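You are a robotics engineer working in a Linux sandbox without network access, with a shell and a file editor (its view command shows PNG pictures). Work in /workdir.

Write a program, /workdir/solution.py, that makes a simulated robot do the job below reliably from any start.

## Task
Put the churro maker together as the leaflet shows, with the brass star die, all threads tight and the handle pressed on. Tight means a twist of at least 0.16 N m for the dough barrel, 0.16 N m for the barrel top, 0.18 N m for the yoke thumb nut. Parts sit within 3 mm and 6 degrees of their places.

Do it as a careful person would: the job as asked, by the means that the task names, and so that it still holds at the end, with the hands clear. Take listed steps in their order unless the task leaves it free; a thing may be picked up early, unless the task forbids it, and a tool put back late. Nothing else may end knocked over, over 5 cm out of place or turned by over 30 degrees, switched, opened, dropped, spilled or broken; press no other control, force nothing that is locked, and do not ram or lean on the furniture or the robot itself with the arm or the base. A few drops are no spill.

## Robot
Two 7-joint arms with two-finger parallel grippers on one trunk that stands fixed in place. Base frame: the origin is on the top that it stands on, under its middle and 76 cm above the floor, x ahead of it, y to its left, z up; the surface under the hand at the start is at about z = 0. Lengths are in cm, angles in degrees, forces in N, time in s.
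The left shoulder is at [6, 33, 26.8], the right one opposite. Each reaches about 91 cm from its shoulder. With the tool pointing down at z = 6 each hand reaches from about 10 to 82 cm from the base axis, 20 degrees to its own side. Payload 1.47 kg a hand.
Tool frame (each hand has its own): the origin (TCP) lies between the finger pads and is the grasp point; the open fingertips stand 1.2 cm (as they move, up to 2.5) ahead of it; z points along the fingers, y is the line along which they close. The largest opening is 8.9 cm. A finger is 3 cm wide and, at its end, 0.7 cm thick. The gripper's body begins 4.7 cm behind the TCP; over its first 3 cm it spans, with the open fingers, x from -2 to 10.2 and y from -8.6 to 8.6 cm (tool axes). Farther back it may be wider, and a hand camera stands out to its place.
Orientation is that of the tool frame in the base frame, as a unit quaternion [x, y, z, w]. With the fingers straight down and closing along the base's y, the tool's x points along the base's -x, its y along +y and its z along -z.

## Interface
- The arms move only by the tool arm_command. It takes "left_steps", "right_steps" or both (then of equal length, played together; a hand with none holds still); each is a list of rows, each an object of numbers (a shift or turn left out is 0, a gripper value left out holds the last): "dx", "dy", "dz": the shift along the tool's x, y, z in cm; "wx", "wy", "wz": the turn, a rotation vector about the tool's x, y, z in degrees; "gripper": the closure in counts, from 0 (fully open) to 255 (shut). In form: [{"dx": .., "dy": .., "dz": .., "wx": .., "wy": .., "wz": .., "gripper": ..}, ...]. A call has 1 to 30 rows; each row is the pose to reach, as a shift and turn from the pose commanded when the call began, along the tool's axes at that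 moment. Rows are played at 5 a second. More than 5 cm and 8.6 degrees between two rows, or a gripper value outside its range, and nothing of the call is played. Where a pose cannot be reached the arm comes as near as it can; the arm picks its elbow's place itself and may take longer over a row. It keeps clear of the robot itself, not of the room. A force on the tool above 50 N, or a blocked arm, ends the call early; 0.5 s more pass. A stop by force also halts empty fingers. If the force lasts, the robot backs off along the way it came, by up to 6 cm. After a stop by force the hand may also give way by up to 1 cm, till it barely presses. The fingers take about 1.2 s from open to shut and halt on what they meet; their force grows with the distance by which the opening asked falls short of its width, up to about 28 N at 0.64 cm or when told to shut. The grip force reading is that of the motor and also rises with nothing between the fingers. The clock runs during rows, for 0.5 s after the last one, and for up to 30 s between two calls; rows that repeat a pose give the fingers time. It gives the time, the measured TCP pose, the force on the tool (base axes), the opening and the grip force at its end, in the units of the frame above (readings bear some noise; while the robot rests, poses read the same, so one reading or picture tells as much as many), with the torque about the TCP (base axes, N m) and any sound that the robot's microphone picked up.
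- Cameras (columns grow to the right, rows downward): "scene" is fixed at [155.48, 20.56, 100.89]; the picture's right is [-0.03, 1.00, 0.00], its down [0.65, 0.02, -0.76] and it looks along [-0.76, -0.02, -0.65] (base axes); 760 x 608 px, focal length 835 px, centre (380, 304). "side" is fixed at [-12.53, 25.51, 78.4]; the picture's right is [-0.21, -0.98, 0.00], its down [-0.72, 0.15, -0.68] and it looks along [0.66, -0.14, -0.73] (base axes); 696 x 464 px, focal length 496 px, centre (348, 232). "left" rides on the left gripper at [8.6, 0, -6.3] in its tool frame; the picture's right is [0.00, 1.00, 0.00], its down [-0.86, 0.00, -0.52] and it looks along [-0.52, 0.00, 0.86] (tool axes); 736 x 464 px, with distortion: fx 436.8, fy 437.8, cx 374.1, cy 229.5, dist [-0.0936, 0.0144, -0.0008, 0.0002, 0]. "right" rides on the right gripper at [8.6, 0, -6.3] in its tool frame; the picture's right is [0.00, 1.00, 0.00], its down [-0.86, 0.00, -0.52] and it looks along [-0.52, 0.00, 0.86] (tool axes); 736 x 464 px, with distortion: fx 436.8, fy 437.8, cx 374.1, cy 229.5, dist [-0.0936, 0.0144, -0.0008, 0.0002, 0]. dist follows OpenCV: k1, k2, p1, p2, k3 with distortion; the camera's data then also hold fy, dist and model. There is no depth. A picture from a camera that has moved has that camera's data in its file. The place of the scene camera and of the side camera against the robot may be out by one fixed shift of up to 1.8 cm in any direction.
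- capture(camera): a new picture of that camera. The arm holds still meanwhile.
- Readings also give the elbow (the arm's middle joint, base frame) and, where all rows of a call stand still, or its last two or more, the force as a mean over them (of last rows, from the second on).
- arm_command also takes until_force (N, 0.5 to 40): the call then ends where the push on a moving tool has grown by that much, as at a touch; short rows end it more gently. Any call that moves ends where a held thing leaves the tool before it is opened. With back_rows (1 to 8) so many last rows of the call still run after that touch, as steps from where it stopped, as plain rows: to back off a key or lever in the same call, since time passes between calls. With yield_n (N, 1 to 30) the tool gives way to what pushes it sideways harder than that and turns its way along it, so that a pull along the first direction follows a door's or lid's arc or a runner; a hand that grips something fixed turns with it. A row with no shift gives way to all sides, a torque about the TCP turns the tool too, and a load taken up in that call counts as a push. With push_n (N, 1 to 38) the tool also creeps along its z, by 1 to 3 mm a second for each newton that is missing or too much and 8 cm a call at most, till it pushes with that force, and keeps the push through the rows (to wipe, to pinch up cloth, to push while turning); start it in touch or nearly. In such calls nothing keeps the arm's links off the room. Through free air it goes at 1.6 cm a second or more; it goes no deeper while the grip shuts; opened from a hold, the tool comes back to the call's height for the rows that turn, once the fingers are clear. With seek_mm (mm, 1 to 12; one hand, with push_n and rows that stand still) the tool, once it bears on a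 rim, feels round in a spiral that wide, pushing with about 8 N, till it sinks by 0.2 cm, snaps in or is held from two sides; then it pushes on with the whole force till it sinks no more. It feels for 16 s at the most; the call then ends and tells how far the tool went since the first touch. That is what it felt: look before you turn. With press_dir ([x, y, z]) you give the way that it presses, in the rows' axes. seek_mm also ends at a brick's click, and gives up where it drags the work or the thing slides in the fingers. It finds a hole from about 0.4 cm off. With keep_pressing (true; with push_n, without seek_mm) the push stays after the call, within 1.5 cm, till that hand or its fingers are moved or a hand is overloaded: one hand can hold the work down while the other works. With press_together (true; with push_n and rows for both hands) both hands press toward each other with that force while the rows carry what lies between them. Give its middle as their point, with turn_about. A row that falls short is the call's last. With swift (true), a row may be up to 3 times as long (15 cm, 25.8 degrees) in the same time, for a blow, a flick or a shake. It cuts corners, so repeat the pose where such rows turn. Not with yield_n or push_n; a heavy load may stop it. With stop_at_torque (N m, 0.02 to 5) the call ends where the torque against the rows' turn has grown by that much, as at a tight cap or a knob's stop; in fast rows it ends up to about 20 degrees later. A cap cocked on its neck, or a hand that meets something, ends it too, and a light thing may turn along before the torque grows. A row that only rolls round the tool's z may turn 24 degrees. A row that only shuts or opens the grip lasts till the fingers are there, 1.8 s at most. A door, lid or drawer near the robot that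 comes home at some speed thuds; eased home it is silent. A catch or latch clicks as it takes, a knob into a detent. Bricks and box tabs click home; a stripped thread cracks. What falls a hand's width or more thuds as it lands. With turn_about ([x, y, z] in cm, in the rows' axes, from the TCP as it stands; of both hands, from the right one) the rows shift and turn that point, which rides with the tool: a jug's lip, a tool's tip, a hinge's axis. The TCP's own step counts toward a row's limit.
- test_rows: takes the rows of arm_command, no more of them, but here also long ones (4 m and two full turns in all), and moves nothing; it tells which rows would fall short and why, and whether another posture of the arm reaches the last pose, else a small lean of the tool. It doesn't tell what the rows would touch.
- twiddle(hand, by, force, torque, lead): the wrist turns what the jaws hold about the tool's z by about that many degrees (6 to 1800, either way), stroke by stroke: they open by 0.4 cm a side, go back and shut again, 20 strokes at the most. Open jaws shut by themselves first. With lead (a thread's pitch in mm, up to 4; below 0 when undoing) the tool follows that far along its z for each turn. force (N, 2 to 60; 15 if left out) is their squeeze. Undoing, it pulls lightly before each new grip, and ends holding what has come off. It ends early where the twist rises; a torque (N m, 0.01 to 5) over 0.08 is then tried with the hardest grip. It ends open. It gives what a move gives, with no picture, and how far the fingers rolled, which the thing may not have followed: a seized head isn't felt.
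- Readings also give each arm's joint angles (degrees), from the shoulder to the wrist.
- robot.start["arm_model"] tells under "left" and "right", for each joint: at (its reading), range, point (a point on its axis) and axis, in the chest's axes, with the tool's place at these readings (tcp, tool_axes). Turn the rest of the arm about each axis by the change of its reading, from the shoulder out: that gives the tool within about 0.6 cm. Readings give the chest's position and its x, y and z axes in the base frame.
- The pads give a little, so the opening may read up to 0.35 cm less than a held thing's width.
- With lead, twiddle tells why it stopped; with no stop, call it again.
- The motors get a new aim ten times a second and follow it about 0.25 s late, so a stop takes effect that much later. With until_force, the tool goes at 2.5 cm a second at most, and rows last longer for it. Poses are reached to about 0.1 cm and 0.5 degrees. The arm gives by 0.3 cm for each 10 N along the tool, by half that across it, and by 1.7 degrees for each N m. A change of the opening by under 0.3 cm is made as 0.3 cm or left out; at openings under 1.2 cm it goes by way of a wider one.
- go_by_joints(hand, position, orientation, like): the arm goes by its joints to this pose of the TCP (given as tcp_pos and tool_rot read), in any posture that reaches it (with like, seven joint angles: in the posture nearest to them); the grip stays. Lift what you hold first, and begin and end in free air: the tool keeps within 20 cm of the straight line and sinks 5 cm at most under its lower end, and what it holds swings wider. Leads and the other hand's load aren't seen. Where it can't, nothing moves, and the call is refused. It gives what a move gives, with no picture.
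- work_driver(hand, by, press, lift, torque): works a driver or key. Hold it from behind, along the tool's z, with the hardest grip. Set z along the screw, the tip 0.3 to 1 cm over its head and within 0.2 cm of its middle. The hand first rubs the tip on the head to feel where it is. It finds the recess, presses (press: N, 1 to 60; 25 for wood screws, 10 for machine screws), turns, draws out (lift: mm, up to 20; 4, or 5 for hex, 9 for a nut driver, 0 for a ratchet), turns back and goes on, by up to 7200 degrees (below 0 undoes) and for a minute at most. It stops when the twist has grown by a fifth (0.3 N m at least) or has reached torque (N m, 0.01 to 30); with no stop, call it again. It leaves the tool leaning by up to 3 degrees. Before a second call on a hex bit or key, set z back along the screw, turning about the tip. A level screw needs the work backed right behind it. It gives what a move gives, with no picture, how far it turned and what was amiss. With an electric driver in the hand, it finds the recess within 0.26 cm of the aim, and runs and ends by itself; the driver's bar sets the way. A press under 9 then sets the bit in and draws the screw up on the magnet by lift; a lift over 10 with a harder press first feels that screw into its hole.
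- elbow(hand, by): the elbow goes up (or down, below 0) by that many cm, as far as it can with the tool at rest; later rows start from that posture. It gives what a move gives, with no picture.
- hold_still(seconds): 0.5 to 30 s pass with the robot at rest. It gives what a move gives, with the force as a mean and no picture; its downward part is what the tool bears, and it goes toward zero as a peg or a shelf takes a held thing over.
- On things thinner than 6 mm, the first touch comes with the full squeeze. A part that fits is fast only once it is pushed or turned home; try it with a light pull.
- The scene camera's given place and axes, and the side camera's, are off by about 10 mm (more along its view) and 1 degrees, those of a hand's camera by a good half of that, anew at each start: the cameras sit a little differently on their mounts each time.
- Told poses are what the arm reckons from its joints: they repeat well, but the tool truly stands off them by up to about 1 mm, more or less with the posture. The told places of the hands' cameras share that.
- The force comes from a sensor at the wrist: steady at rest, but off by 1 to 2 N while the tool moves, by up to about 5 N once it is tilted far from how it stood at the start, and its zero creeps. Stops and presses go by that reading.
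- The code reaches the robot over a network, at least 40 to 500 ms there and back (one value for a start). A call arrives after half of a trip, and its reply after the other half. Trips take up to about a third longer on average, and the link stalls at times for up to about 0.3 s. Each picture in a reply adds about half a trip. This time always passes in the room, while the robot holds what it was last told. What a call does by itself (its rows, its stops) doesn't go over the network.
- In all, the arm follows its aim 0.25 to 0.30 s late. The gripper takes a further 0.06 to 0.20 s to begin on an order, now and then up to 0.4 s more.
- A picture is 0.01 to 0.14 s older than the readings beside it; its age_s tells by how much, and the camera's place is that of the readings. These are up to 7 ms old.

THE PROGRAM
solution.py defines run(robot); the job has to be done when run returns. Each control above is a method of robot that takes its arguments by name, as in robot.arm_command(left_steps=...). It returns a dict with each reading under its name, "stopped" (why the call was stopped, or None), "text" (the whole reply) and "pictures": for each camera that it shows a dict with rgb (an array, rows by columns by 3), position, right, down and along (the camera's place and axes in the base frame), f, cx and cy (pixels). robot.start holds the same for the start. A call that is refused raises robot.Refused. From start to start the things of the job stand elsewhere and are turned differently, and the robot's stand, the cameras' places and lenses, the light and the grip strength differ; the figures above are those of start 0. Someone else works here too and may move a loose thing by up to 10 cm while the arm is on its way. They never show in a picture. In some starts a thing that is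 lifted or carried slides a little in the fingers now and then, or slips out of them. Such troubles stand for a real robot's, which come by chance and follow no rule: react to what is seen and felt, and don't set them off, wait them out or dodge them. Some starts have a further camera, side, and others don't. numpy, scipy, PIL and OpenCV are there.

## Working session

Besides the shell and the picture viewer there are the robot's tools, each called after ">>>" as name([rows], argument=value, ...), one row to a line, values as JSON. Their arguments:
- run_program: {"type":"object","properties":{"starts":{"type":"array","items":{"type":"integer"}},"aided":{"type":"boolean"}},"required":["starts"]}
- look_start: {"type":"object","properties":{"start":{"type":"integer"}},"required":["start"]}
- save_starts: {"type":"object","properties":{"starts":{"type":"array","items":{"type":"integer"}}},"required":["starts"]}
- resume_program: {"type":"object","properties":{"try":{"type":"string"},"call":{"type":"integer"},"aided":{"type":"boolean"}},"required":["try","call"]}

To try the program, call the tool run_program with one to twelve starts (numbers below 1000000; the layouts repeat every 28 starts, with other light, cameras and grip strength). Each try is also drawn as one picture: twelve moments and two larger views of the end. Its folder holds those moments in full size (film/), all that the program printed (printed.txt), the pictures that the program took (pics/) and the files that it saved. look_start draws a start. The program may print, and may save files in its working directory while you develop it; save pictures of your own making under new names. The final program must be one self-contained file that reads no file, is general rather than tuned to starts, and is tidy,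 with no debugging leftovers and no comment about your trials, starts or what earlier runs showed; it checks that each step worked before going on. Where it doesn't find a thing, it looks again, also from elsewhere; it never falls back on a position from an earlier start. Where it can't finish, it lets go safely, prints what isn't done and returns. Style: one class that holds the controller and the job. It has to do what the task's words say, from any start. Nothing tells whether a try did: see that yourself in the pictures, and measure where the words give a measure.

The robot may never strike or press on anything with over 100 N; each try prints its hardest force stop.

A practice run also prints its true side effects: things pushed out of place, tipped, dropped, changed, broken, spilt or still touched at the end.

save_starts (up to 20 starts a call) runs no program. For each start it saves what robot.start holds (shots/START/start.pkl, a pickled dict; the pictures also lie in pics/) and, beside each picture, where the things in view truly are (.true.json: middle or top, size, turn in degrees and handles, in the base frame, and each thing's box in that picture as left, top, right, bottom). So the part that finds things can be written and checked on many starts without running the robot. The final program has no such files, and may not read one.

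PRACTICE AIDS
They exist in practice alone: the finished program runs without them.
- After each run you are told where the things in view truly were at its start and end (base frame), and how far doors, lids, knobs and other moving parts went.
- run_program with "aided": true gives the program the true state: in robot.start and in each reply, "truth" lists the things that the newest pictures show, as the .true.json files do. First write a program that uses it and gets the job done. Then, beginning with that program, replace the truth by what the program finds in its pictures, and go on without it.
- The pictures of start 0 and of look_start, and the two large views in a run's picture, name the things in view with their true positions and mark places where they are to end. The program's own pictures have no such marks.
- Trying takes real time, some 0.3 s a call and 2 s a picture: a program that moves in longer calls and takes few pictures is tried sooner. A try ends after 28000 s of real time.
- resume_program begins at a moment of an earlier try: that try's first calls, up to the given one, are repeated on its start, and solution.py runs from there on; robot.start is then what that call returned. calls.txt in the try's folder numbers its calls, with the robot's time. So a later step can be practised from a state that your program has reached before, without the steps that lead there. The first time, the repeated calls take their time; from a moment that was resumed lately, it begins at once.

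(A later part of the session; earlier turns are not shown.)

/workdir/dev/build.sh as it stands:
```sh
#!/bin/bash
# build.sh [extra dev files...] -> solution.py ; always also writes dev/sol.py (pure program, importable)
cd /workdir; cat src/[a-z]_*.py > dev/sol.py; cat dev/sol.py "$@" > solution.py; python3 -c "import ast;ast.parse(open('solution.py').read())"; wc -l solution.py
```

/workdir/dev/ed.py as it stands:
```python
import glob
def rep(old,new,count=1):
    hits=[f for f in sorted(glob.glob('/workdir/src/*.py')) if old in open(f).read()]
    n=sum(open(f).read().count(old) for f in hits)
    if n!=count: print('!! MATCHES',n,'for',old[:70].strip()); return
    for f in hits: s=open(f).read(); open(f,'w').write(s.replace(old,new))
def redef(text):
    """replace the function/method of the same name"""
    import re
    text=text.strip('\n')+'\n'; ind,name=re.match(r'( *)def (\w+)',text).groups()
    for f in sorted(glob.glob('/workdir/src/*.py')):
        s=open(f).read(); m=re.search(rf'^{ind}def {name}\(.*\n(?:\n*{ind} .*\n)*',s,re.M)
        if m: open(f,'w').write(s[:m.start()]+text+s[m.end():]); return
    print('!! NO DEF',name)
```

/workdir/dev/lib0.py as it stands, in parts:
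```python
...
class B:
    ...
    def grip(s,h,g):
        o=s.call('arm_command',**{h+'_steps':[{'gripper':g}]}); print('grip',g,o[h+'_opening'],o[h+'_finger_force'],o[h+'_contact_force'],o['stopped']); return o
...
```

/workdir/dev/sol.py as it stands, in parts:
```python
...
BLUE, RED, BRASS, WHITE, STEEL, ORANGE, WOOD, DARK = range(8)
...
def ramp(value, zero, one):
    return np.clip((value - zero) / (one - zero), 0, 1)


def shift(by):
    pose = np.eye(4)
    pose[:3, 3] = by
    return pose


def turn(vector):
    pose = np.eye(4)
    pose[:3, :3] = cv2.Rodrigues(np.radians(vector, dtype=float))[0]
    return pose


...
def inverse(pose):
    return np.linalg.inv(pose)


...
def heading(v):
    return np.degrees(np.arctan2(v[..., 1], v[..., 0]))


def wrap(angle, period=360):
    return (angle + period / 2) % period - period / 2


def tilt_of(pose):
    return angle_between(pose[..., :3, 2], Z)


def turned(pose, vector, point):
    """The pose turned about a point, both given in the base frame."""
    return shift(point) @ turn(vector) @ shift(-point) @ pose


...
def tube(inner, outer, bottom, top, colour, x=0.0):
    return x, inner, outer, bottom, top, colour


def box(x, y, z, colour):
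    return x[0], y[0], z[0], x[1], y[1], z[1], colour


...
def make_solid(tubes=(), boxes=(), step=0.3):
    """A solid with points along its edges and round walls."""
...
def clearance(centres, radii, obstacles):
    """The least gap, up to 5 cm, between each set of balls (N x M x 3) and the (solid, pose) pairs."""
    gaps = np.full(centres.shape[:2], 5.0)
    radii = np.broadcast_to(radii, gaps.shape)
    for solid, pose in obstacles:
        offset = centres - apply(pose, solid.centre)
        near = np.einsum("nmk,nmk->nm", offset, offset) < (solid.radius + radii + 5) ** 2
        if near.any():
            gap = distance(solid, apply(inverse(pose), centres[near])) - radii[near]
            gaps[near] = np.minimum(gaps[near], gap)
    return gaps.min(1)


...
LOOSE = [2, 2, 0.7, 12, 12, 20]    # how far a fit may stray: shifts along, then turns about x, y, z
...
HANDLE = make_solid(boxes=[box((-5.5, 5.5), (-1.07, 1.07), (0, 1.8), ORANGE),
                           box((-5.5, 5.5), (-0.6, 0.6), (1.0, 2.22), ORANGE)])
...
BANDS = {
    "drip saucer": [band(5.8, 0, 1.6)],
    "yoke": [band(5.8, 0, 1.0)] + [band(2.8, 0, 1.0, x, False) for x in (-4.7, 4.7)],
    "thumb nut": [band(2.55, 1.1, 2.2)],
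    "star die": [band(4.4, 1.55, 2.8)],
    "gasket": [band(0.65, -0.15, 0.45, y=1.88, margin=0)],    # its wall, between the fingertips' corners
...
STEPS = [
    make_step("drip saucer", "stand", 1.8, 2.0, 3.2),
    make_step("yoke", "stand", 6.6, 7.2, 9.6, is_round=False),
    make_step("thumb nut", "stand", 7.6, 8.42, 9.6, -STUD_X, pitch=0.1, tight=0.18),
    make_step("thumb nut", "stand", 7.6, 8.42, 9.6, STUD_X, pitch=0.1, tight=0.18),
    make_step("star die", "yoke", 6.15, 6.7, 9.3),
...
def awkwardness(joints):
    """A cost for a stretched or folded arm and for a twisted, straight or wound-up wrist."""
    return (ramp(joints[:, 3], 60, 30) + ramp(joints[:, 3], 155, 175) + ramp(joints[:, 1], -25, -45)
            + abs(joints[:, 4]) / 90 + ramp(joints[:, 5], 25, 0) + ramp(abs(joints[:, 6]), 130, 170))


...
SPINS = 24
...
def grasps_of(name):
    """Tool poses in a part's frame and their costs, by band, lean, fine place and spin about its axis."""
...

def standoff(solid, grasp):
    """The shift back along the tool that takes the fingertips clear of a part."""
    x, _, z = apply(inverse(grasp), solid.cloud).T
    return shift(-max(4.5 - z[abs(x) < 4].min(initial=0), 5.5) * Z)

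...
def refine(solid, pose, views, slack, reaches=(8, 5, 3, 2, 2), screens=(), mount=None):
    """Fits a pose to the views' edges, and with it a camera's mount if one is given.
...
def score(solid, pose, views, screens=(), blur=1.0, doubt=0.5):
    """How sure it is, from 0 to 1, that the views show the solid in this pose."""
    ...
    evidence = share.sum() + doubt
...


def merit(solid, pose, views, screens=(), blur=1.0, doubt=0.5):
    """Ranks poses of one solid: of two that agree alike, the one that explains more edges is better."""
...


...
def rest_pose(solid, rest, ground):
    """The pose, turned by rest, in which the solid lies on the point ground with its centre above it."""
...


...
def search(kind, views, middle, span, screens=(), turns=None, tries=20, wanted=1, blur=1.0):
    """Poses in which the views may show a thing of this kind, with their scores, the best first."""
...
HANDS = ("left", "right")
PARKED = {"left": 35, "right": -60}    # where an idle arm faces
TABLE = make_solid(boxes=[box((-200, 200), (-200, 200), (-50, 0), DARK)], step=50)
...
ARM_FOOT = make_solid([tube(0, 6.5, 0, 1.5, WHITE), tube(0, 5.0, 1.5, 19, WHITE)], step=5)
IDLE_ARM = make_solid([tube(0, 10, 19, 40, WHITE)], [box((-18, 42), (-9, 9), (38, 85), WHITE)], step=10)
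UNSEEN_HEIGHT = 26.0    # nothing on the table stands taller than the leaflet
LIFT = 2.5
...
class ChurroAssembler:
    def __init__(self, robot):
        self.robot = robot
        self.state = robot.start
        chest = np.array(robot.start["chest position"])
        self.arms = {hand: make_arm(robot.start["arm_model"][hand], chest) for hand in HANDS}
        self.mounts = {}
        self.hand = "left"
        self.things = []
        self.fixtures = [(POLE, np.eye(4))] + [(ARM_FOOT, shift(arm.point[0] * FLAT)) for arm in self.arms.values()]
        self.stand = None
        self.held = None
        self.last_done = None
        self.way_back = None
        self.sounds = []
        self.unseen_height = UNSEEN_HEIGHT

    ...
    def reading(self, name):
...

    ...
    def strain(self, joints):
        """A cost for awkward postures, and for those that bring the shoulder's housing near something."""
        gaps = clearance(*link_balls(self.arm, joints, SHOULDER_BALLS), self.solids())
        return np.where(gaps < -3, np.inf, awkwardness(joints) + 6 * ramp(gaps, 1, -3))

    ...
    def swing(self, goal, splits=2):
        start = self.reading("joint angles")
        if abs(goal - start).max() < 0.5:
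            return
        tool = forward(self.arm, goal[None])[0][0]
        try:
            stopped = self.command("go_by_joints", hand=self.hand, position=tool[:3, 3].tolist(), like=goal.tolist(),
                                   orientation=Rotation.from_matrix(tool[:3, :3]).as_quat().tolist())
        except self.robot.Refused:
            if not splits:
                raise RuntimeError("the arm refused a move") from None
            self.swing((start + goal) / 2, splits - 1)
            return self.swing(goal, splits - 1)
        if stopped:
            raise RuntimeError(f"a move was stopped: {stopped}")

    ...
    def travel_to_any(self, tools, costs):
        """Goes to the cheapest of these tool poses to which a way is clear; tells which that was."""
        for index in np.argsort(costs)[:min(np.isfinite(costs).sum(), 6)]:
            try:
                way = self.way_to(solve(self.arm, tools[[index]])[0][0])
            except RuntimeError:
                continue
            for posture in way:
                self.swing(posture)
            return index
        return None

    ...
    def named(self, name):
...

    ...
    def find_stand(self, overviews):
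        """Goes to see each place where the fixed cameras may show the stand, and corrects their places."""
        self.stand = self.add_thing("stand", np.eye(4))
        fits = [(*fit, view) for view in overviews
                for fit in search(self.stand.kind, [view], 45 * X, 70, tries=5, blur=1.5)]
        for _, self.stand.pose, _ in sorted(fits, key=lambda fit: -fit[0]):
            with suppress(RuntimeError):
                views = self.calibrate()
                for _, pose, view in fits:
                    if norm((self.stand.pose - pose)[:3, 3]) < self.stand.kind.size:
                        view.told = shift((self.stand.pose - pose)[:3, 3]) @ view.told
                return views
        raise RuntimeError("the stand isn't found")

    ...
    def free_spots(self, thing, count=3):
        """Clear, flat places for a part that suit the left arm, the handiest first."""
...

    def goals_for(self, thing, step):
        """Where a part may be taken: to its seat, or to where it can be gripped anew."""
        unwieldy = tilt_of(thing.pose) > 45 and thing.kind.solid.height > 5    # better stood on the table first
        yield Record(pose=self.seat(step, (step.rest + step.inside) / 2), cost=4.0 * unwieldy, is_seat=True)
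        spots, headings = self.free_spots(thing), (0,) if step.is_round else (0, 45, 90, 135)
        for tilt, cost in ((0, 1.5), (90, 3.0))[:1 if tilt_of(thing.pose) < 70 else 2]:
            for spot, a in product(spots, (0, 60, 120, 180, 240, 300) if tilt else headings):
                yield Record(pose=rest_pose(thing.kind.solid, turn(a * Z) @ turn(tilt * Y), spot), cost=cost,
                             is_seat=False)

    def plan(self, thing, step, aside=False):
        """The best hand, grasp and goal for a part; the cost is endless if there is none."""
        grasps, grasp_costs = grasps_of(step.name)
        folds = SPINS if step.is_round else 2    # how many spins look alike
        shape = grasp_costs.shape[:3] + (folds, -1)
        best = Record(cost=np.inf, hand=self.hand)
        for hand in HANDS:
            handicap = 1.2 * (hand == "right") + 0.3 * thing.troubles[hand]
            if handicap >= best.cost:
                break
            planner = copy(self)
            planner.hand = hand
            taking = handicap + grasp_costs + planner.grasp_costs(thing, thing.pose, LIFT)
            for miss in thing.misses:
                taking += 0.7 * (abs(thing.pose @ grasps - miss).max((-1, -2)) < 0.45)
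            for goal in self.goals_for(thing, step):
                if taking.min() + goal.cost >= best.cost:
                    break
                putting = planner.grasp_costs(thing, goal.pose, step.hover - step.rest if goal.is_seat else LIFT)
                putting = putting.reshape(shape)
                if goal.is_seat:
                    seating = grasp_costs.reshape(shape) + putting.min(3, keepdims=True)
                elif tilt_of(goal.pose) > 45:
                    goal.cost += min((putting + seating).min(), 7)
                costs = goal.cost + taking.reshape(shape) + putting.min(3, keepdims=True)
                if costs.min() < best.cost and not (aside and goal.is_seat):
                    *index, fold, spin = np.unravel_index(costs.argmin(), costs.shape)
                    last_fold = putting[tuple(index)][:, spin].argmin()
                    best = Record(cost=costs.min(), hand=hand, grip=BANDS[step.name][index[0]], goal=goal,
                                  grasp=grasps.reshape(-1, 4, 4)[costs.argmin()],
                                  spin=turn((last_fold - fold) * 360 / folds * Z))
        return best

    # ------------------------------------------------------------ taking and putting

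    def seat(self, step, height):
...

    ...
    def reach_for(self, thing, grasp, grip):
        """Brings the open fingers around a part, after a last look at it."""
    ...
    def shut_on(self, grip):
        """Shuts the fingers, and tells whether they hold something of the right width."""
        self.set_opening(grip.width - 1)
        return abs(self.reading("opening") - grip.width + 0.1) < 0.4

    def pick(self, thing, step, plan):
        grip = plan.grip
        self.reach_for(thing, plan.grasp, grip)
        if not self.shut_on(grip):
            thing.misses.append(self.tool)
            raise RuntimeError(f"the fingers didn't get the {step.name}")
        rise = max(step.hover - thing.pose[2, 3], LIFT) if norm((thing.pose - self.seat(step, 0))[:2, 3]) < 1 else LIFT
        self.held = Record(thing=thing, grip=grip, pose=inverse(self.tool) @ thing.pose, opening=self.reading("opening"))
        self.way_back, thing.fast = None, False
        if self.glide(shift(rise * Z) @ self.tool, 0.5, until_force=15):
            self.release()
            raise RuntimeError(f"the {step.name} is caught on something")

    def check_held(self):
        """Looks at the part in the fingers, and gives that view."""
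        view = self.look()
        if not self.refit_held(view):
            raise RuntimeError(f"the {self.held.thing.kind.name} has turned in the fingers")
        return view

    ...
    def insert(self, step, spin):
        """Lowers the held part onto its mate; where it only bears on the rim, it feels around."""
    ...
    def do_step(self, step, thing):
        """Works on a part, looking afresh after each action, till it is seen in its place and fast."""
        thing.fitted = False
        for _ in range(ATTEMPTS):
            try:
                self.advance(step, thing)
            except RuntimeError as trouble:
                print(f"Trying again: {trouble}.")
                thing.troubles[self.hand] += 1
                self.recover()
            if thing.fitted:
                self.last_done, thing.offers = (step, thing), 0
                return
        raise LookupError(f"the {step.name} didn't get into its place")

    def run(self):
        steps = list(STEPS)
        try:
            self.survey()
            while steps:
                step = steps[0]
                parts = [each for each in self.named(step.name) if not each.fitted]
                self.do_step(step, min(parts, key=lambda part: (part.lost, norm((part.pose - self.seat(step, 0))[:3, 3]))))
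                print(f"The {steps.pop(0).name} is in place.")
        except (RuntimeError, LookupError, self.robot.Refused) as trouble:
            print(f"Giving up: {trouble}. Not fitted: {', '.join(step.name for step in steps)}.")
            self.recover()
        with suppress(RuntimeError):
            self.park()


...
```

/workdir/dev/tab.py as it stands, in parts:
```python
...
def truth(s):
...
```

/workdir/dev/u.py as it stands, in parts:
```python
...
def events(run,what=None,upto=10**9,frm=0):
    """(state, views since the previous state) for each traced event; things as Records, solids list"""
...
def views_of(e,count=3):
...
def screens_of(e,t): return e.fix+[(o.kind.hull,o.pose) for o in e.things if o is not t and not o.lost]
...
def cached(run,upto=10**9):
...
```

```bash
cd /workdir; cat dev/mock.py dev/mkres.py dev/pic.py
```

```text
from u import *
class Mock:
    class Refused(Exception): pass
    def __init__(s,n):
        s.start=start(n); s.start['truth']=truth(n); s.arms={h:make_arm(s.start['arm_model'][h],np.array([0,0,26.8])) for h in HANDS}
        s.q={h:np.array(s.start[h+'_joint angles']) for h in HANDS}; s.w={h:8.88 for h in HANDS}; s.T={h:forward(s.arms[h],s.q[h][None])[0][0] for h in HANDS}; s.clock=0
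    def reply(s,stopped=None,text=''):
        o=dict(stopped=stopped,text=text,clock=s.clock,pictures={})
        for h in HANDS:
            o.update({h+'_tcp_pos':s.T[h][:3,3].round(2).tolist(),h+'_tool_rot':Rotation.from_matrix(s.T[h][:3,:3]).as_quat().tolist(),h+'_joint angles':s.q[h].round(1).tolist(),h+'_opening':round(s.w[h],2),h+'_finger_force':0,h+'_contact_force':[0,0,0],h+'_torque':[0,0,0]})
        return o
    def go_by_joints(s,hand,position,orientation,like):
        s.clock+=1+(abs(np.array(like)-s.q[hand])).max()/50; s.q[hand]=np.array(like); s.T[hand]=forward(s.arms[hand],s.q[hand][None])[0][0]; return s.reply()
    def hold_still(s,seconds): return s.reply()
    def arm_command(s,left_steps=None,right_steps=None,**k):
        h,rows=('left',left_steps) if left_steps else('right',right_steps); r=rows[-1]; s.clock+=.8+.2*len(rows); assert len(rows)<=30
        s.T[h]=s.T[h]@shift([r.get(a,0) for a in('dx','dy','dz')])@turn(np.array([r.get(a,0) for a in('wx','wy','wz')]))
        q,ok=solve(s.arms[h],s.T[h][None]); s.q[h]=q[0]
        if not ok[0] and abs(q[0,6])<166: print('   mock: rows out of reach',s.T[h][:3,3])
        for r in rows:
            if 'gripper' in r: s.w[h]=8.9*(1-r['gripper']/255)
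        return s.reply()
    def capture(s,camera):
        p=dict(s.start['pictures'][camera])
        if camera in HANDS: E=s.T[camera]@CAMERA; p.update(right=E[:3,0],down=E[:3,1],along=E[:3,2],position=E[:3,3])
        return dict(pictures={camera:p},text='')
# mkres.py RUN CALL -> dev/res.py : restores the traced state at that call
from u import *
import base64,zlib
run,n=sys.argv[1],int(sys.argv[2]); S=None; off=int(sys.argv[3]) if len(sys.argv)>3 else 0
for f in sorted(glob.glob(f'runs/{run}/rec*.pkl')):
    for name,k,o in pickle.load(open(f,'rb')):
        if name=='start': st={a:o[a] for a in('arm_model','chest position') if a in o}
        if name=='state' and k['n']<=n: S=k
print(S['what'],S['n'],[t['kind'] for t in S['things'] if t['fitted']],S['held'])
open('dev/res.py','w').write(f'''
import base64 as _b,zlib as _z
_ST,_S0=_pk.loads(_z.decompress(_b.b64decode({base64.b64encode(zlib.compress(pickle.dumps((S,st))))!r})))
_init=ChurroAssembler.__init__
def _i(c,robot):
    for k,v in _S0.items(): robot.start.setdefault(k,v)
    robot.log[0][2].update(_S0); robot.n={n}; robot.log[0][1]['n0']={n}; _init(c,robot)
def _sv(c):
    c.hand,c.mounts,c.unseen_height=_ST['hand'],_ST['mounts'],0.
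    c.fixtures+=[(HOLDERS[i][0],p) for i,p in _ST['fixtures']]
    for t in _ST['things']: vars(c.add_thing(t['kind'],t['pose'])).update({{k:v for k,v in t.items() if k!='kind'}})
    c.stand=c.things[0]
ChurroAssembler.__init__=_i; ChurroAssembler.survey=_sv
_ds=ChurroAssembler.do_step
ChurroAssembler.do_step=lambda c,s:STEPS.index(s)<sum(t['fitted'] for t in _ST['things']) or _ds(c,s)
''')
from u import *
# pic.py RUN W cols n n n [-c x0,y0,x1,y1]
a=sys.argv[1:]; crop=None
if '-c' in a: i=a.index('-c'); crop=list(map(int,a[i+1].split(','))); a=a[:i]
run,W,cols,N=a[0],int(a[1]),int(a[2]),list(map(int,a[3:])); n=0; ims=[]
for f in sorted(glob.glob(f'runs/{run}/rec*.pkl')):
    for name,k,o in pickle.load(open(f,'rb')):
        if name=='state': continue
        n+=k.get('n0',0) if name=='start' else 1
        if name=='capture' and N and n>=N[0]:
            N.pop(0); im=np.ascontiguousarray(unpack(o)['pictures'][k['camera']]['rgb'][...,::-1])
            if crop: im=im[crop[1]:crop[3],crop[0]:crop[2]]
            ims.append(label(cv2.resize(im,(W,W*im.shape[0]//im.shape[1]),interpolation=cv2.INTER_CUBIC),str(n)))
    if not N: break
tiles(ims,cols)
```

```bash
cd /workdir; dmesg 2>/dev/null | grep -i -E "oom|killed" | tail -5; ps aux | head -20; uptime; cat > /tmp/a.py <<'E'
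import sys; sys.path.insert(0,'/workdir/dev')
from u import *
import resource
rss=lambda:resource.getrusage(0).ru_maxrss//1024
print('import',rss())
for n in BANDS: grasps_of(n); print(n,rss(),end='; ')
E
python3 /tmp/a.py; tail -qn1 runs/019*/log.txt | cut -c1-80
```

```text
USER       PID %CPU %MEM    VSZ   RSS TTY      STAT START   TIME COMMAND
root         1  0.4  0.3  66212 13864 ?        S<Ll Jan03   1:19 /process_api --firecracker-init --addr 0.0.0.0:2024 --max-ws-buffer-size 32768 --block-local-connections --log-vsock-port 5002 --control-vsock-port 5001 --listen-vsock-port 2024 --tcp-readiness-only --auth-required
root         2  0.0  0.0      0     0 ?        S    Jan03   0:00 [kthreadd]
root         3  0.0  0.0      0     0 ?        S    Jan03   0:00 [pool_workqueue_release]
root         4  0.0  0.0      0     0 ?        I<   Jan03   0:00 [kworker/R-rcu_gp]
root         5  0.0  0.0      0     0 ?        I<   Jan03   0:00 [kworker/R-sync_wq]
root         6  0.0  0.0      0     0 ?        I<   Jan03   0:00 [kworker/R-kvfree_rcu_reclaim]
root         7  0.0  0.0      0     0 ?        I<   Jan03   0:00 [kworker/R-slub_flushwq]
root         8  0.0  0.0      0     0 ?        I<   Jan03   0:00 [kworker/R-netns]
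root        10  0.0  0.0      0     0 ?        I<   Jan03   0:00 [kworker/0:0H-kblockd]
root        13  0.0  0.0      0     0 ?        I<   Jan03   0:00 [kworker/R-mm_percpu_wq]
root        14  0.0  0.0      0     0 ?        S    Jan03   0:00 [ksoftirqd/0]
root        15  0.0  0.0      0     0 ?        I    Jan03   0:02 [rcu_preempt]
root        16  0.0  0.0      0     0 ?        S    Jan03   0:00 [rcu_exp_par_gp_kthread_worker/0]
root        17  0.0  0.0      0     0 ?        S    Jan03   0:00 [rcu_exp_gp_kthread_worker]
root        18  0.0  0.0      0     0 ?        S    Jan03   0:00 [migration/0]
root        19  0.0  0.0      0     0 ?        I<   Jan03   0:00 [kworker/R-vmap_drain]
root        20  0.0  0.0      0     0 ?        I<   Jan03   0:00 [kworker/R-vmap_drain_helpers]
root        21  0.0  0.0      0     0 ?        S    Jan03   0:00 [cpuhp/0]
root        22  0.0  0.0      0     0 ?        S    Jan03   0:00 [cpuhp/1]
 01:49:20 up  4:56,  0 users,  load average: 0.02, 0.12, 0.47
import 93
drip saucer 314; yoke 502; thumb nut 502; star die 502; gasket 502; barrel 502; plunger 502; barrel top 502; handle 502; END sim 1380 real 1972 cpu 173 calls 788
END sim 368 real 659 cpu 48 calls 185
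END sim 1436 real 2030 cpu 136 calls 887
END sim 1216 real 1774 cpu 140 calls 672
END sim 1687 real 2399 cpu 188 calls 880
END sim 1327 real 1865 cpu 142 calls 647
END sim 1461 real 2068 cpu 156 calls 647
END sim 1089 real 1605 cpu 101 calls 606
 S [0.66 0.36 0.63 0.46 0.73 0.52 0.53 0.17 0.57 0.69 0.72 0.73 0.7  0.66 0.74 0
END sim 2153 real 2829 cpu 307 calls 1249
END sim 1148 real 1634 cpu 98 calls 629
END sim 1311 real 1779 cpu 97 calls 623
```

```bash
cd /workdir; cp -r src /tmp/src_ctx7; cat > /tmp/e.py <<'E'
import sys; sys.path.insert(0,'/workdir/dev')
from ed import *
# A
rep('''    gaps = np.full(centres.shape[:2], 5.0)
''','''    if len(centres) > 500:
        return np.concatenate([clearance(half, radii, obstacles) for half in np.array_split(centres, 2)])
    gaps = np.full(centres.shape[:2], 5.0)
''')
# C
rep('''IDLE_ARM = make_solid([tube(0, 10, 19, 40, WHITE)], [box((-18, 42), (-9, 9), (38, 85), WHITE)], step=10)''',
'''IDLE_ARM = make_solid([tube(0, 10, 19, 40, WHITE)],
                      [box((-12, 6), (-17, 17), (21, 45), WHITE), box((-18, 42), (-9, 9), (38, 85), WHITE)], step=10)''')
rep('''                raise RuntimeError("the arm refused a move") from None
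''','''                raise
''')
rep('''            for posture in way:
                self.swing(posture)
            return index
''','''            with suppress(self.robot.Refused):
                for posture in way:
                    self.swing(posture)
                return index
''')
rep('''        self.state = robot.start
''','''        self.mishaps = RuntimeError, robot.Refused    # those after which it tries again
        self.state = robot.start
''')
rep('with suppress(RuntimeError):','with suppress(*self.mishaps):',4)
rep('except RuntimeError as trouble:','except self.mishaps as trouble:')
rep('except (RuntimeError, LookupError, self.robot.Refused) as trouble:','except (LookupError, *self.mishaps) as trouble:')
# D
rep('np.where(gaps < -3, np.inf, awkwardness(joints) + 6 * ramp(gaps, 1, -3))','np.where(gaps < -1.5, np.inf, awkwardness(joints) + 8 * ramp(gaps, 1, -1.5))')
rep('PARKED = {"left": 35, "right": -60}','PARKED = {"left": 0, "right": -60}')
rep('''        return abs(self.reading("opening") - grip.width + 0.1) < 0.4''','''        return -0.5 < self.reading("opening") - grip.width < 0.3 + 0.3 * (not grip.is_round)''')
rep('''        self.held = Record(thing=thing, grip=grip, pose=inverse(self.tool) @ thing.pose, opening=self.reading("opening"))''',
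'''        self.held = Record(thing=thing, grip=grip, pose=inverse(self.tool) @ thing.pose @ plan.settle,
                           opening=min(self.reading("opening"), grip.width))''')
rep('''        self.reach_for(thing, plan.grasp, grip)
        if not''','''        deeper = shift(-0.08 * (grip.margin == 0) * Z)    # a pinch goes right down to what the part lies on
        self.reach_for(thing, deeper @ plan.settle @ plan.grasp, grip)
        if not''')
redef('''
    def goals_for(self, thing, step):
        """Where a part may be taken: to its seat, or to where it can be gripped anew."""
        yield Record(pose=self.seat(step, (step.rest + step.inside) / 2), cost=0.0, is_seat=True)
        spots, headings = self.free_spots(thing), (0,) if step.is_round else (0, 45, 90, 135)
        for tilt, cost in ((0, 1.0), (90, 3.0))[:1 if tilt_of(thing.pose) < 70 else 2]:
            for spot, a in product(spots, (0, 60, 120, 180, 240, 300) if tilt else headings):
                yield Record(pose=rest_pose(thing.kind.solid, turn(a * Z) @ turn(tilt * Y), spot), cost=cost,
                             is_seat=False)
''')
redef('''
    def plan(self, thing, step, aside=False):
        """The best hand, grasp and goal for a part; the cost is endless if there is none."""
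        grasps, grasp_costs = grasps_of(step.name)
        folds = SPINS if step.is_round else 2    # how many spins look alike
        shape = grasp_costs.shape[:3] + (folds, -1)
        best = Record(cost=np.inf, hand=self.hand)
        for hand, (settled, settle) in product(HANDS, enumerate(settlings(thing, step))):
            handicap = 1.2 * (hand == "right") + 0.3 * thing.troubles[hand] + settled
            if handicap >= best.cost:
                continue
            planner, pose = copy(self), thing.pose @ settle
            planner.hand = hand
            taking = handicap + grasp_costs + planner.grasp_costs(thing, pose, LIFT)
            for miss in thing.misses:
                taking += 0.7 * (abs(pose @ grasps - miss).max((-1, -2)) < 0.45)
            for goal in self.goals_for(thing, step):
                if taking.min() + goal.cost >= best.cost:
                    break
                putting = planner.grasp_costs(thing, goal.pose, step.hover - step.rest if goal.is_seat else LIFT)
                putting = (putting + goal.is_seat * unsteadiness(step.name)).reshape(shape)
                if goal.is_seat:
                    seating = grasp_costs.reshape(shape) + putting.min(3, keepdims=True)
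                else:
                    goal.cost += min((seating + putting if tilt_of(goal.pose) > 45 else seating).min(), 10)
                costs = goal.cost + taking.reshape(shape) + putting.min(3, keepdims=True)
                if costs.min() < best.cost and not (goal.is_seat and (aside or settled)):
                    *index, fold, spin = np.unravel_index(costs.argmin(), costs.shape)
                    last_fold = putting[tuple(index)][:, spin].argmin()
                    best = Record(cost=costs.min(), hand=hand, grip=BANDS[step.name][index[0]], goal=goal,
                                  grasp=grasps.reshape(-1, 4, 4)[costs.argmin()], settle=settle,
                                  spin=turn((last_fold - fold) * 360 / folds * Z))
        return best
''')
rep('''def standoff(solid, grasp):''','''def unsteadiness(name):
    """A cost for the grasps in which a part swings between the pads as it is pushed onto its seat."""
    off_centre = np.array([grip.pose[0, 3] != 0 for grip in BANDS[name]])
    return 3.0 * (off_centre[:, None, None, None] | (tilt_of(grasps_of(name)[0]) < 160))


def settlings(thing, step):
    """How a part may move as the fingers shut: not at all, or, a bar that lies rolled, onto its nearest face."""
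    roll = 0 if step.is_round else wrap(heading(thing.pose[2, 2:0:-1]), 90)
    return [np.eye(4), turned(np.eye(4), -roll * X, thing.kind.solid.centre)][:1 + (abs(roll) > 8)]


def standoff(solid, grasp):''')
E
python3 /tmp/e.py; python3 /tmp/a.py; (python3 dev/m.py 29 31 32 37 40 > /tmp/m1.txt 2>&1 &  python3 dev/m.py 44 45 49 50 55 > /tmp/m2.txt 2>&1; wait); cat /tmp/m1.txt /tmp/m2.txt | cut -c1-700
```

```text
import 93
drip saucer 178; yoke 187; thumb nut 190; star die 193; gasket 211; barrel 211; plunger 211; barrel top 213; handle 213;    mock: rows out of reach [21.81 26.58  3.52]
   mock: rows out of reach [21.81 26.58  3.52]
29 sim788 cpu37 saucer:l0.2 0/0 | yoke:l1.7 15/15 | mb nut:l0.1 0/0 | mb nut:l0.5 15/15 | ar die:l2.3 15/34 | gasket:l2.0 15/15 | barrel:l0.1 0/0 | lunger:l0.4 15/15 | el top:l4.7 45/45* | el top:l0.2 0/0 | handle:l0.1 0/0
   mock: rows out of reach [86.18 22.84  4.11]
   mock: rows out of reach [86.18 22.84  4.11]
31 sim820 cpu42 saucer:l0.2 0/0 | yoke:l1.0 0/0 | mb nut:l4.9 45/21* | mb nut:l0.1 0/0 | mb nut:l0.1 0/0 | ar die:l1.7 15/15 | gasket:l2.0 15/15 | barrel:l0.1 0/0 | lunger:l0.5 15/15 | el top:l0.7 15/15 | handle:l3.1 30/30* | handle:l0.2 0/0
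32 sim853 cpu60 saucer:l0.4 0/0 | yoke:l3.5 30/30* | yoke:l0.3 0/0 | mb nut:l0.1 0/0 | mb nut:l0.1 0/0 | ar die:l2.2 15/32 | gasket:l2.0 15/15 | barrel:l4.1 45/51* | barrel:l0.1 0/0 | lunger:l0.1 0/0 | el top:l0.1 0/0 | handle:l1.2 15/20
37 sim862 cpu84 saucer:l1.5 15/15 | yoke:l0.8 0/0 | mb nut:l0.1 0/0 | mb nut:l0.5 15/15 | ar die:l0.8 0/0 | gasket:l2.0 15/15 | barrel:l4.1 45/49* | barrel:l0.1 0/0 | lunger:l10.1 105/10* | lunger:l3.9 45/45* | lunger:l0.1 0/0 | el top:l0.1 0/0 | handle:l0.1 0/0
40 sim769 cpu30 saucer:l1.0 15/15 | yoke:l0.8 15/15 | mb nut:l0.1 0/0 | mb nut:l0.1 0/0 | ar die:r2.0 0/0 | gasket:r3.2 15/15 | barrel:l0.1 0/0 | lunger:l0.1 0/0 | el top:l0.1 0/0 | handle:l0.1 0/0
44 sim952 cpu122 saucer:l0.2 0/0 | yoke:r5.2 30/30* | yoke:l0.3 0/0 | mb nut:l5.1 30/30* | mb nut:l0.1 0/0 | mb nut:l3.3 15/15 | ar die:l0.8 0/0 | gasket:l2.0 15/15 | barrel:l4.2 60/33* | barrel:l0.1 0/0 | lunger:l15.8 135/35* | lunger:l4.0 60/30* | lunger:l0.1 0/0 | el top:l0.7 15/15 | handle:l0.2 0/0
45 sim886 cpu85 saucer:l0.2 0/0 | yoke:l0.7 0/0 | mb nut:l0.1 0/0 | mb nut:l9.6 90/1* | mb nut:l4.5 60/30* | mb nut:l0.1 0/0 | ar die:l0.8 0/0 | gasket:l2.0 15/15 | barrel:l9.9 105/11* | barrel:l3.9 45/45* | barrel:l0.1 0/0 | lunger:l0.1 0/0 | el top:l0.8 15/15 | handle:l0.6 0/0
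49 sim857 cpu65 saucer:l0.2 0/0 | yoke:l1.6 0/0 | mb nut:l0.1 0/0 | mb nut:l9.6 105/16* | mb nut:l4.4 60/30* | mb nut:l0.1 0/0 | ar die:l2.4 15/15 | gasket:l2.0 15/15 | barrel:l4.3 60/34* | barrel:l0.1 0/0 | lunger:l0.1 0/0 | el top:l0.7 15/15 | handle:l0.1 0/0
50 sim885 cpu67 saucer:l0.9 15/15 | yoke:l0.6 0/0 | mb nut:l0.1 0/0 | mb nut:l0.1 0/0 | ar die:r7.2 60/12* | ar die:l0.8 0/0 | gasket:r3.2 15/15 | barrel:l4.2 45/49* | barrel:l0.1 0/0 | lunger:l0.1 0/0 | el top:l0.5 15/1 | handle:l2.4 0/15* | handle:l0.2 0/0
55 sim858 cpu85 saucer:l0.4 0/0 | yoke:l0.4 0/0 | mb nut:l0.1 0/0 | mb nut:l0.1 0/0 | ar die:l2.2 15/34 | gasket:l2.0 15/15 | barrel:l3.8 45/48* | barrel:l0.1 0/0 | lunger:l12.0 120/28* | lunger:l3.8 45/45* | lunger:l0.1 0/0 | el top:l0.6 15/3 | handle:l0.8 15/15
```

```bash
cd /workdir; for s in 88 106 109; do grep -E "inspect: .*handle" runs/019_start$s/log.txt | cut -c1-130 | head -4; done; cat > /tmp/a.py <<'E'
import sys; sys.path.insert(0,'/workdir/dev')
from u import *
import re
for run in sorted(glob.glob('runs/016*')+glob.glob('runs/019*')):
    L=[l for l in open(run+'/log.txt') if re.search('inspect: .*handle',l)]
    if not L: continue
    n=int(L[0].split()[0][1:]); c=cached(run[5:],n); t=c.named('handle')[0]; t.troubles=dict.fromkeys(HANDS,0); t.misses=[]
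    r=c.plan(t,STEPS[-1])
    print(run[5:],n,f'roll{wrap(heading(t.pose[2,2:0:-1]),360):.0f}', 'NONE' if np.isinf(r.cost) else f'{r.hand} cost{r.cost:.2f} lean{180-tilt_of(r.grasp):.0f}/{180-tilt_of(t.pose@r.settle@r.grasp):.0f} g{r.grasp[:3,3]} {"seat" if r.goal.is_seat else r.goal.pose[:3,3]} settle{tilt_of(r.settle):.0f}')
E
python3 /tmp/a.py
```

```text
@760 t1278 inspect: =0.78 handle at[64.97 63.99  1.78] tilt20.0 err[-0.03 -0.01  0.08] ttilt19 [0.33 0.78]
@815 t1352 inspect: =0.34 handle at[42.54 40.36  1.81] tilt73.2 rel[5.05 7.03 1.49] err[-40.66  71.36  76.71] ttilt0 [0.77 0.21 0.
@833 t1376 inspect: =0.39 handle at[25.64 25.    0.86] tilt30.0 err[-57.56  56.    75.76] ttilt0 [ 0.19  0.14  0.05  0.01  0.39  0
@850 t1406 inspect: =0.35 handle at[67.72 34.55  2.19] tilt176.8 err[-15.48  65.55  77.09] ttilt0 [0.29 0.35]
@598 t1059 inspect: =0.71 handle at[69.91 13.43  1.78] tilt19.4 err[0.01 0.03 0.08] ttilt19 [0.61 0.71]
@607 t1079 inspect: =0.72 handle at[69.93 13.47  1.81] tilt19.7 err[0.03 0.07 0.11] ttilt19 [0.38 0.72]
@616 t1096 inspect: =0.72 handle at[69.94 13.39  1.72] tilt19.7 err[ 0.04 -0.01  0.02] ttilt19 [0.52 0.72]
@625 t1116 inspect: =0.71 handle at[69.92 13.46  1.77] tilt19.7 err[0.02 0.06 0.07] ttilt19 [0.45 0.71]
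@694 t1405 inspect: =0.68 handle at[70.02 29.14  2.07] tilt0.0 err[0.02 0.04 0.07] ttilt0 [0.57 0.68 0.68]
@704 t1422 inspect: =0.54 handle at[70.7  23.24  2.07] tilt0.0 err[ 0.6  -0.26  0.07] ttilt0 [0.45 0.54 0.54]
@842 t1608 inspect: =0.69 handle at[65.29 25.87  2.05] tilt0.0 err[-0.01  0.07  0.05] ttilt0 [0.56 0.68 0.69]
@866 t1648 inspect: =0.78 handle at[52.15  0.34 24.19] tilt0.0 rel[ 0.05 -0.11 23.09] err[0.05 0.04 0.09] ttilt0 [0.69 0.1  0.05 0
016_start57 544 roll-0 left cost0.09 lean0/0 g[0.   0.   2.76] seat settle0
016_start59 652 roll0 left cost3.12 lean30/30 g[-0.25 -0.    3.13] [45.47 29.51  0.  ] settle0
016_start63 669 roll-0 left cost0.09 lean0/0 g[0.   0.   2.57] seat settle0
016_start65 586 roll0 left cost0.16 lean0/0 g[-0.   -0.    2.95] seat settle0
016_start73 674 roll-0 left cost0.37 lean0/0 g[0.   0.   2.76] seat settle0
016_start80 623 roll-0 left cost0.11 lean0/0 g[0.   0.   2.76] seat settle0
019_start100 750 roll0 left cost0.44 lean0/0 g[0.   0.   2.76] seat settle0
019_start105 849 roll-0 left cost0.09 lean0/0 g[0.   0.   2.76] seat settle0
019_start106 598 roll19 left cost2.39 lean0/3 g[-0.   -0.    3.05] [ 34.38 -14.1    0.  ] settle19
019_start109 694 roll-0 left cost0.09 lean0/0 g[-0.   -0.    2.76] seat settle0
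019_start110 609 roll-0 left cost1.98 lean0/0 g[0.   0.   2.76] seat settle0
019_start111 600 roll-0 left cost0.76 lean15/6 g[-0.53  0.    2.88] seat settle0
019_start84 568 roll-0 left cost0.09 lean0/0 g[-0.   -0.    2.76] seat settle0
019_start88 760 roll20 left cost2.38 lean0/3 g[-0.   -0.    3.05] [22.86 -5.08  0.  ] settle20
019_start96 591 roll-0 left cost0.19 lean0/5 g[-0.   -0.    2.57] seat settle0
019_start97 585 roll9 left cost2.32 lean0/5 g[-0.   -0.    2.95] [23.47 -7.08  0.  ] settle9
```

```bash
cd /workdir; cat > /tmp/e.py <<'E'
import sys; sys.path.insert(0,'/workdir/dev')
from ed import *
redef('''
def best_fit(solid, guesses, views, screens=(), favour=1.05):
    """The score and pose of the best fit from (pose, slack) guesses; the first one is favoured."""
    if solid is HANDLE:    # its long edges fit anywhere along it
        guesses = guesses + [(guesses[0][0] @ shift(x * X), guesses[0][1]) for x in (-1.2, -0.6, 0.6, 1.2)]
    poses = [refine(solid, pose, views, slack, (10, 6, 4, 3, 2, 2), screens) for pose, slack in guesses]
    best = max(poses, key=lambda pose: merit(solid, pose, views, screens, 1.5, 0.05) * favour ** (pose is poses[0]))
    return score(solid, best, views, screens, 1.5, 0.05), best
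''')
E
python3 /tmp/e.py; cat > /tmp/a.py <<'E'
import sys; sys.path.insert(0,'/workdir/dev')
from u import *
import re
def merits(pose,slack,V,scr):
    P=[refine(HANDLE,pose@shift(x*X),V,slack,(10,6,4,3,2,2),scr) for x in (0,-1.2,-.6,.6,1.2)]
    m=np.array([merit(HANDLE,p,V,scr,1.5,.05) for p in P]); return ' '.join(f'{(inverse(pose)@p)[0,3]:.2f}:{a/m[0]:.2f}' for p,a in zip(P,m))
for run in sorted(glob.glob('runs/016*')+glob.glob('runs/019*')):
    L=[l for l in open(run+'/log.txt') if re.search('(inspect|reach_for|refit_held): .*handle',l)]
    if not L: continue
    N={(int(l.split()[0][1:]),l.split()[2][:-1]):l for l in L[:6 if run.endswith('109') else 3]}
    for e in events(run[5:],('inspect','reach_for','refit_held'),frm=min(N)[0],upto=max(N)[0]+1):
        if (e.n,e.what) not in N: continue
        t=[t for t in e.things if t.kind.name=='handle'][0]; err=re.search(r'err\[[^]]*\]',N[e.n,e.what]).group(0)
        if e.what=='inspect': s=merits(t.pose,LOOSE,views_of(e),screens_of(e,t))
        elif e.what=='reach_for': s=merits(t.pose,[0.08, 0.08, 0.01, 0.02, 0.02, 1],views_of(e,1),screens_of(e,t))
        else:
            v=views_of(e,1)[0]; T=v.fingers[0][1]; v.told=inverse(T)@v.told; v.fingers=[(v.fingers[0][0],np.eye(4))]; s=merits(e.held[1],[0.1, 0.05, 0.02, 0.2, 0.5, 2],[v],())
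        print(run[-3:],e.n,e.what[:5],err.replace('0.','.'),s.replace('0.','.'))
E
python3 /tmp/a.py
```

```text
t57 544 inspe err[-.05 -.02  .03] -.00:1.00 -1.35:.73 -.28:.86 .08:.96 1.22:.78
t57 548 reach err[-.06 -.03  .03] -.00:1.00 -1.20:.75 -.63:.86 .58:.87 1.21:.81
t57 553 refit err[ .01 -.01  .04] -.00:1.00 -1.16:.75 -.62:.84 .58:.77 1.18:.76
t59 652 inspe err[.   .07 .05] -.00:1.00 -1.08:.85 -.27:.92 .92:.85 1.59:.80
t63 669 inspe err[.05 .06 .19] -.00:1.00 -1.15:.83 -.23:.89 .50:.84 1.30:.76
t63 673 reach err[.05 .06 .19] .01:1.00 -1.20:.80 -.59:.87 .59:.94 1.20:.87
t63 678 refit err[.05 .09 .06] -.00:1.00 -1.17:.66 -.58:.77 .60:.77 1.19:.75
t65 586 inspe err[-.12 -.01 -.16] .00:1.00 -1.03:.76 -.48:.82 .06:.98 1.20:.73
t65 590 reach err[-.04  .07 -.16] -.00:1.00 -1.20:.83 -.60:.87 .62:.88 1.20:.78
t65 595 refit err[ .1  -.   -.16] -.01:1.00 -1.20:.77 -.60:.77 .60:.81 1.21:.69
t73 674 inspe err[-.  -.2  .1] -.01:1.00 -1.19:.79 -.05:1.00 .23:.93 1.16:.82
t73 678 reach err[-.02 -.19  .1 ] -.00:1.00 -1.20:.79 -.60:.80 .60:.88 1.20:.84
t73 684 refit err[ .04 -.15 -.  ] .00:1.00 -1.19:.70 -.60:.76 .60:.78 1.22:.74
t80 623 inspe err[.   .   .04] -.00:1.00 -1.16:.82 -.36:.87 .35:.85 .98:.79
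t80 627 reach err[ .01 -.01  .04] -.00:1.00 -1.19:.77 -.59:.84 .57:.88 1.20:.82
t80 632 refit err[-.    .    .04] -.00:1.00 -1.15:.66 -.60:.75 .60:.75 1.19:.78
100 750 inspe err[-.01  .04  .08] .00:1.00 -.99:.82 -.28:.90 .31:.91 1.06:.79
100 754 reach err[-.01  .07  .08] .00:1.00 -1.20:.79 -.61:.83 .58:.86 1.19:.74
100 759 refit err[ .03 -.01  .08] -.00:1.00 -1.23:.71 -.63:.69 .61:.71 1.18:.63
105 849 inspe err[ .03 -.07  .08] .01:1.00 -1.14:.80 -.30:.86 .41:.89 1.27:.82
105 853 reach err[ .03 -.07  .08] .00:1.00 -1.20:.77 -.59:.82 .63:.84 1.20:.74
105 858 refit err[.   .05 .12] .01:1.00 -1.23:.79 -.59:.69 .66:.63 1.27:.59
106 598 inspe err[.01 .03 .08] -.00:1.00 -1.41:.79 -.46:.86 .46:.85 1.22:.81
106 607 inspe err[.03 .07 .11] .00:1.00 -1.35:.77 -.52:.86 .41:.83 1.34:.78
106 616 inspe err[ .04 -.01  .02] -.00:1.00 -1.37:.77 -.49:.86 .46:.84 1.12:.79
109 694 inspe err[.02 .04 .07] -.00:1.00 -1.13:.83 -.79:.83 .33:.90 1.23:.78
109 704 inspe err[ .6  -.26  .07] -.00:1.00 -1.24:.88 -.50:.98 .73:1.19 .99:1.06
109 708 reach err[ .61 -.25  .07] -.01:1.00 -1.20:.89 -.60:.94 .66:1.21 1.18:.97
109 713 refit err[.23 .79 .04] -.02:1.00 -1.19:.92 -.61:1.01 .65:1.16 1.19:.95
109 717 refit err[.21 .79 .13] .02:1.00 -1.21:.92 -.59:1.02 .57:1.12 1.20:.94
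109 771 refit err[.24 .7  .06] .01:1.00 -1.22:.91 -.61:1.00 .57:1.18 1.20:.93
110 609 inspe err[-.01 -.    .15] .00:1.00 -1.16:.81 -.29:.95 .46:.88 1.26:.81
110 613 reach err[-.01  .01  .15] .00:1.00 -1.20:.79 -.61:.84 .58:.80 1.20:.75
110 618 refit err[-.08 -.03 -.01] -.00:1.00 -1.20:.73 -.58:.81 .59:.74 1.19:.68
111 600 inspe err[ .07 -.01  .08] .00:1.00 -1.03:.79 -.10:.97 .75:.84 1.25:.79
111 610 inspe err[ .01 -.03  .1 ] -.00:1.00 -1.11:.81 -.63:.84 .37:.86 .89:.80
111 614 reach err[-.04 -.07  .1 ] -.02:1.00 -1.20:.79 -.60:.80 .61:.88 1.22:.88
t84 568 inspe err[-.07  .15  .12] -.00:1.00 -1.23:.82 -.29:.89 .38:.88 1.14:.82
t84 572 reach err[-.05  .13  .12] -.00:1.00 -1.20:.78 -.61:.82 .55:.82 1.19:.74
t84 577 refit err[.01 .08 .16] .01:1.00 -1.19:.67 -.60:.73 .59:.74 1.17:.44
t88 760 inspe err[-.03 -.01  .08] .00:1.00 -1.19:.78 -.05:.99 .12:.93 1.17:.80
t88 764 reach err[.01 .05 .08] .00:1.00 -1.20:.82 -.60:.86 .60:.96 1.20:.92
t88 770 refit err[-.11 -.04 -.27] .00:1.00 -1.21:.43 -.60:.42 .60:.39 1.20:.23
t96 591 inspe err[-.02 -.07  .  ] -.00:1.00 -1.21:.77 -.53:.83 .59:.86 1.28:.80
t96 595 reach err[-.04 -.07  .  ] .00:1.00 -1.19:.75 -.61:.88 .58:.87 1.20:.82
t96 600 refit err[-.03 -.09  .05] -.01:1.00 -1.15:.72 -.58:.81 .62:.70 1.22:.68
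t97 585 inspe err[-.   -.03  .07] .00:1.00 -1.01:.78 -.08:.98 .64:.85 .89:.83
t97 589 reach err[ .03 -.    .06] .00:1.00 -1.21:.94 -.62:.99 .60:.81 1.17:.76
t97 594 refit err[.05 .02 .09] -.01:1.00 -1.21:.85 -.60:.76 .59:.45 1.18:.28
```

```bash
cd /workdir
dev/build.sh dev/rec.py dev/trace.py; nohup bash -c 'for i in $(seq 400); do echo $(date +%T) $(free -m | awk "/Mem/{print \$3}") $(ps -eo rss,comm --sort=-rss | sed -n 2,3p); sleep 10; done' > /tmp/mem.txt 2>&1 &
```

```text
1835 solution.py
```

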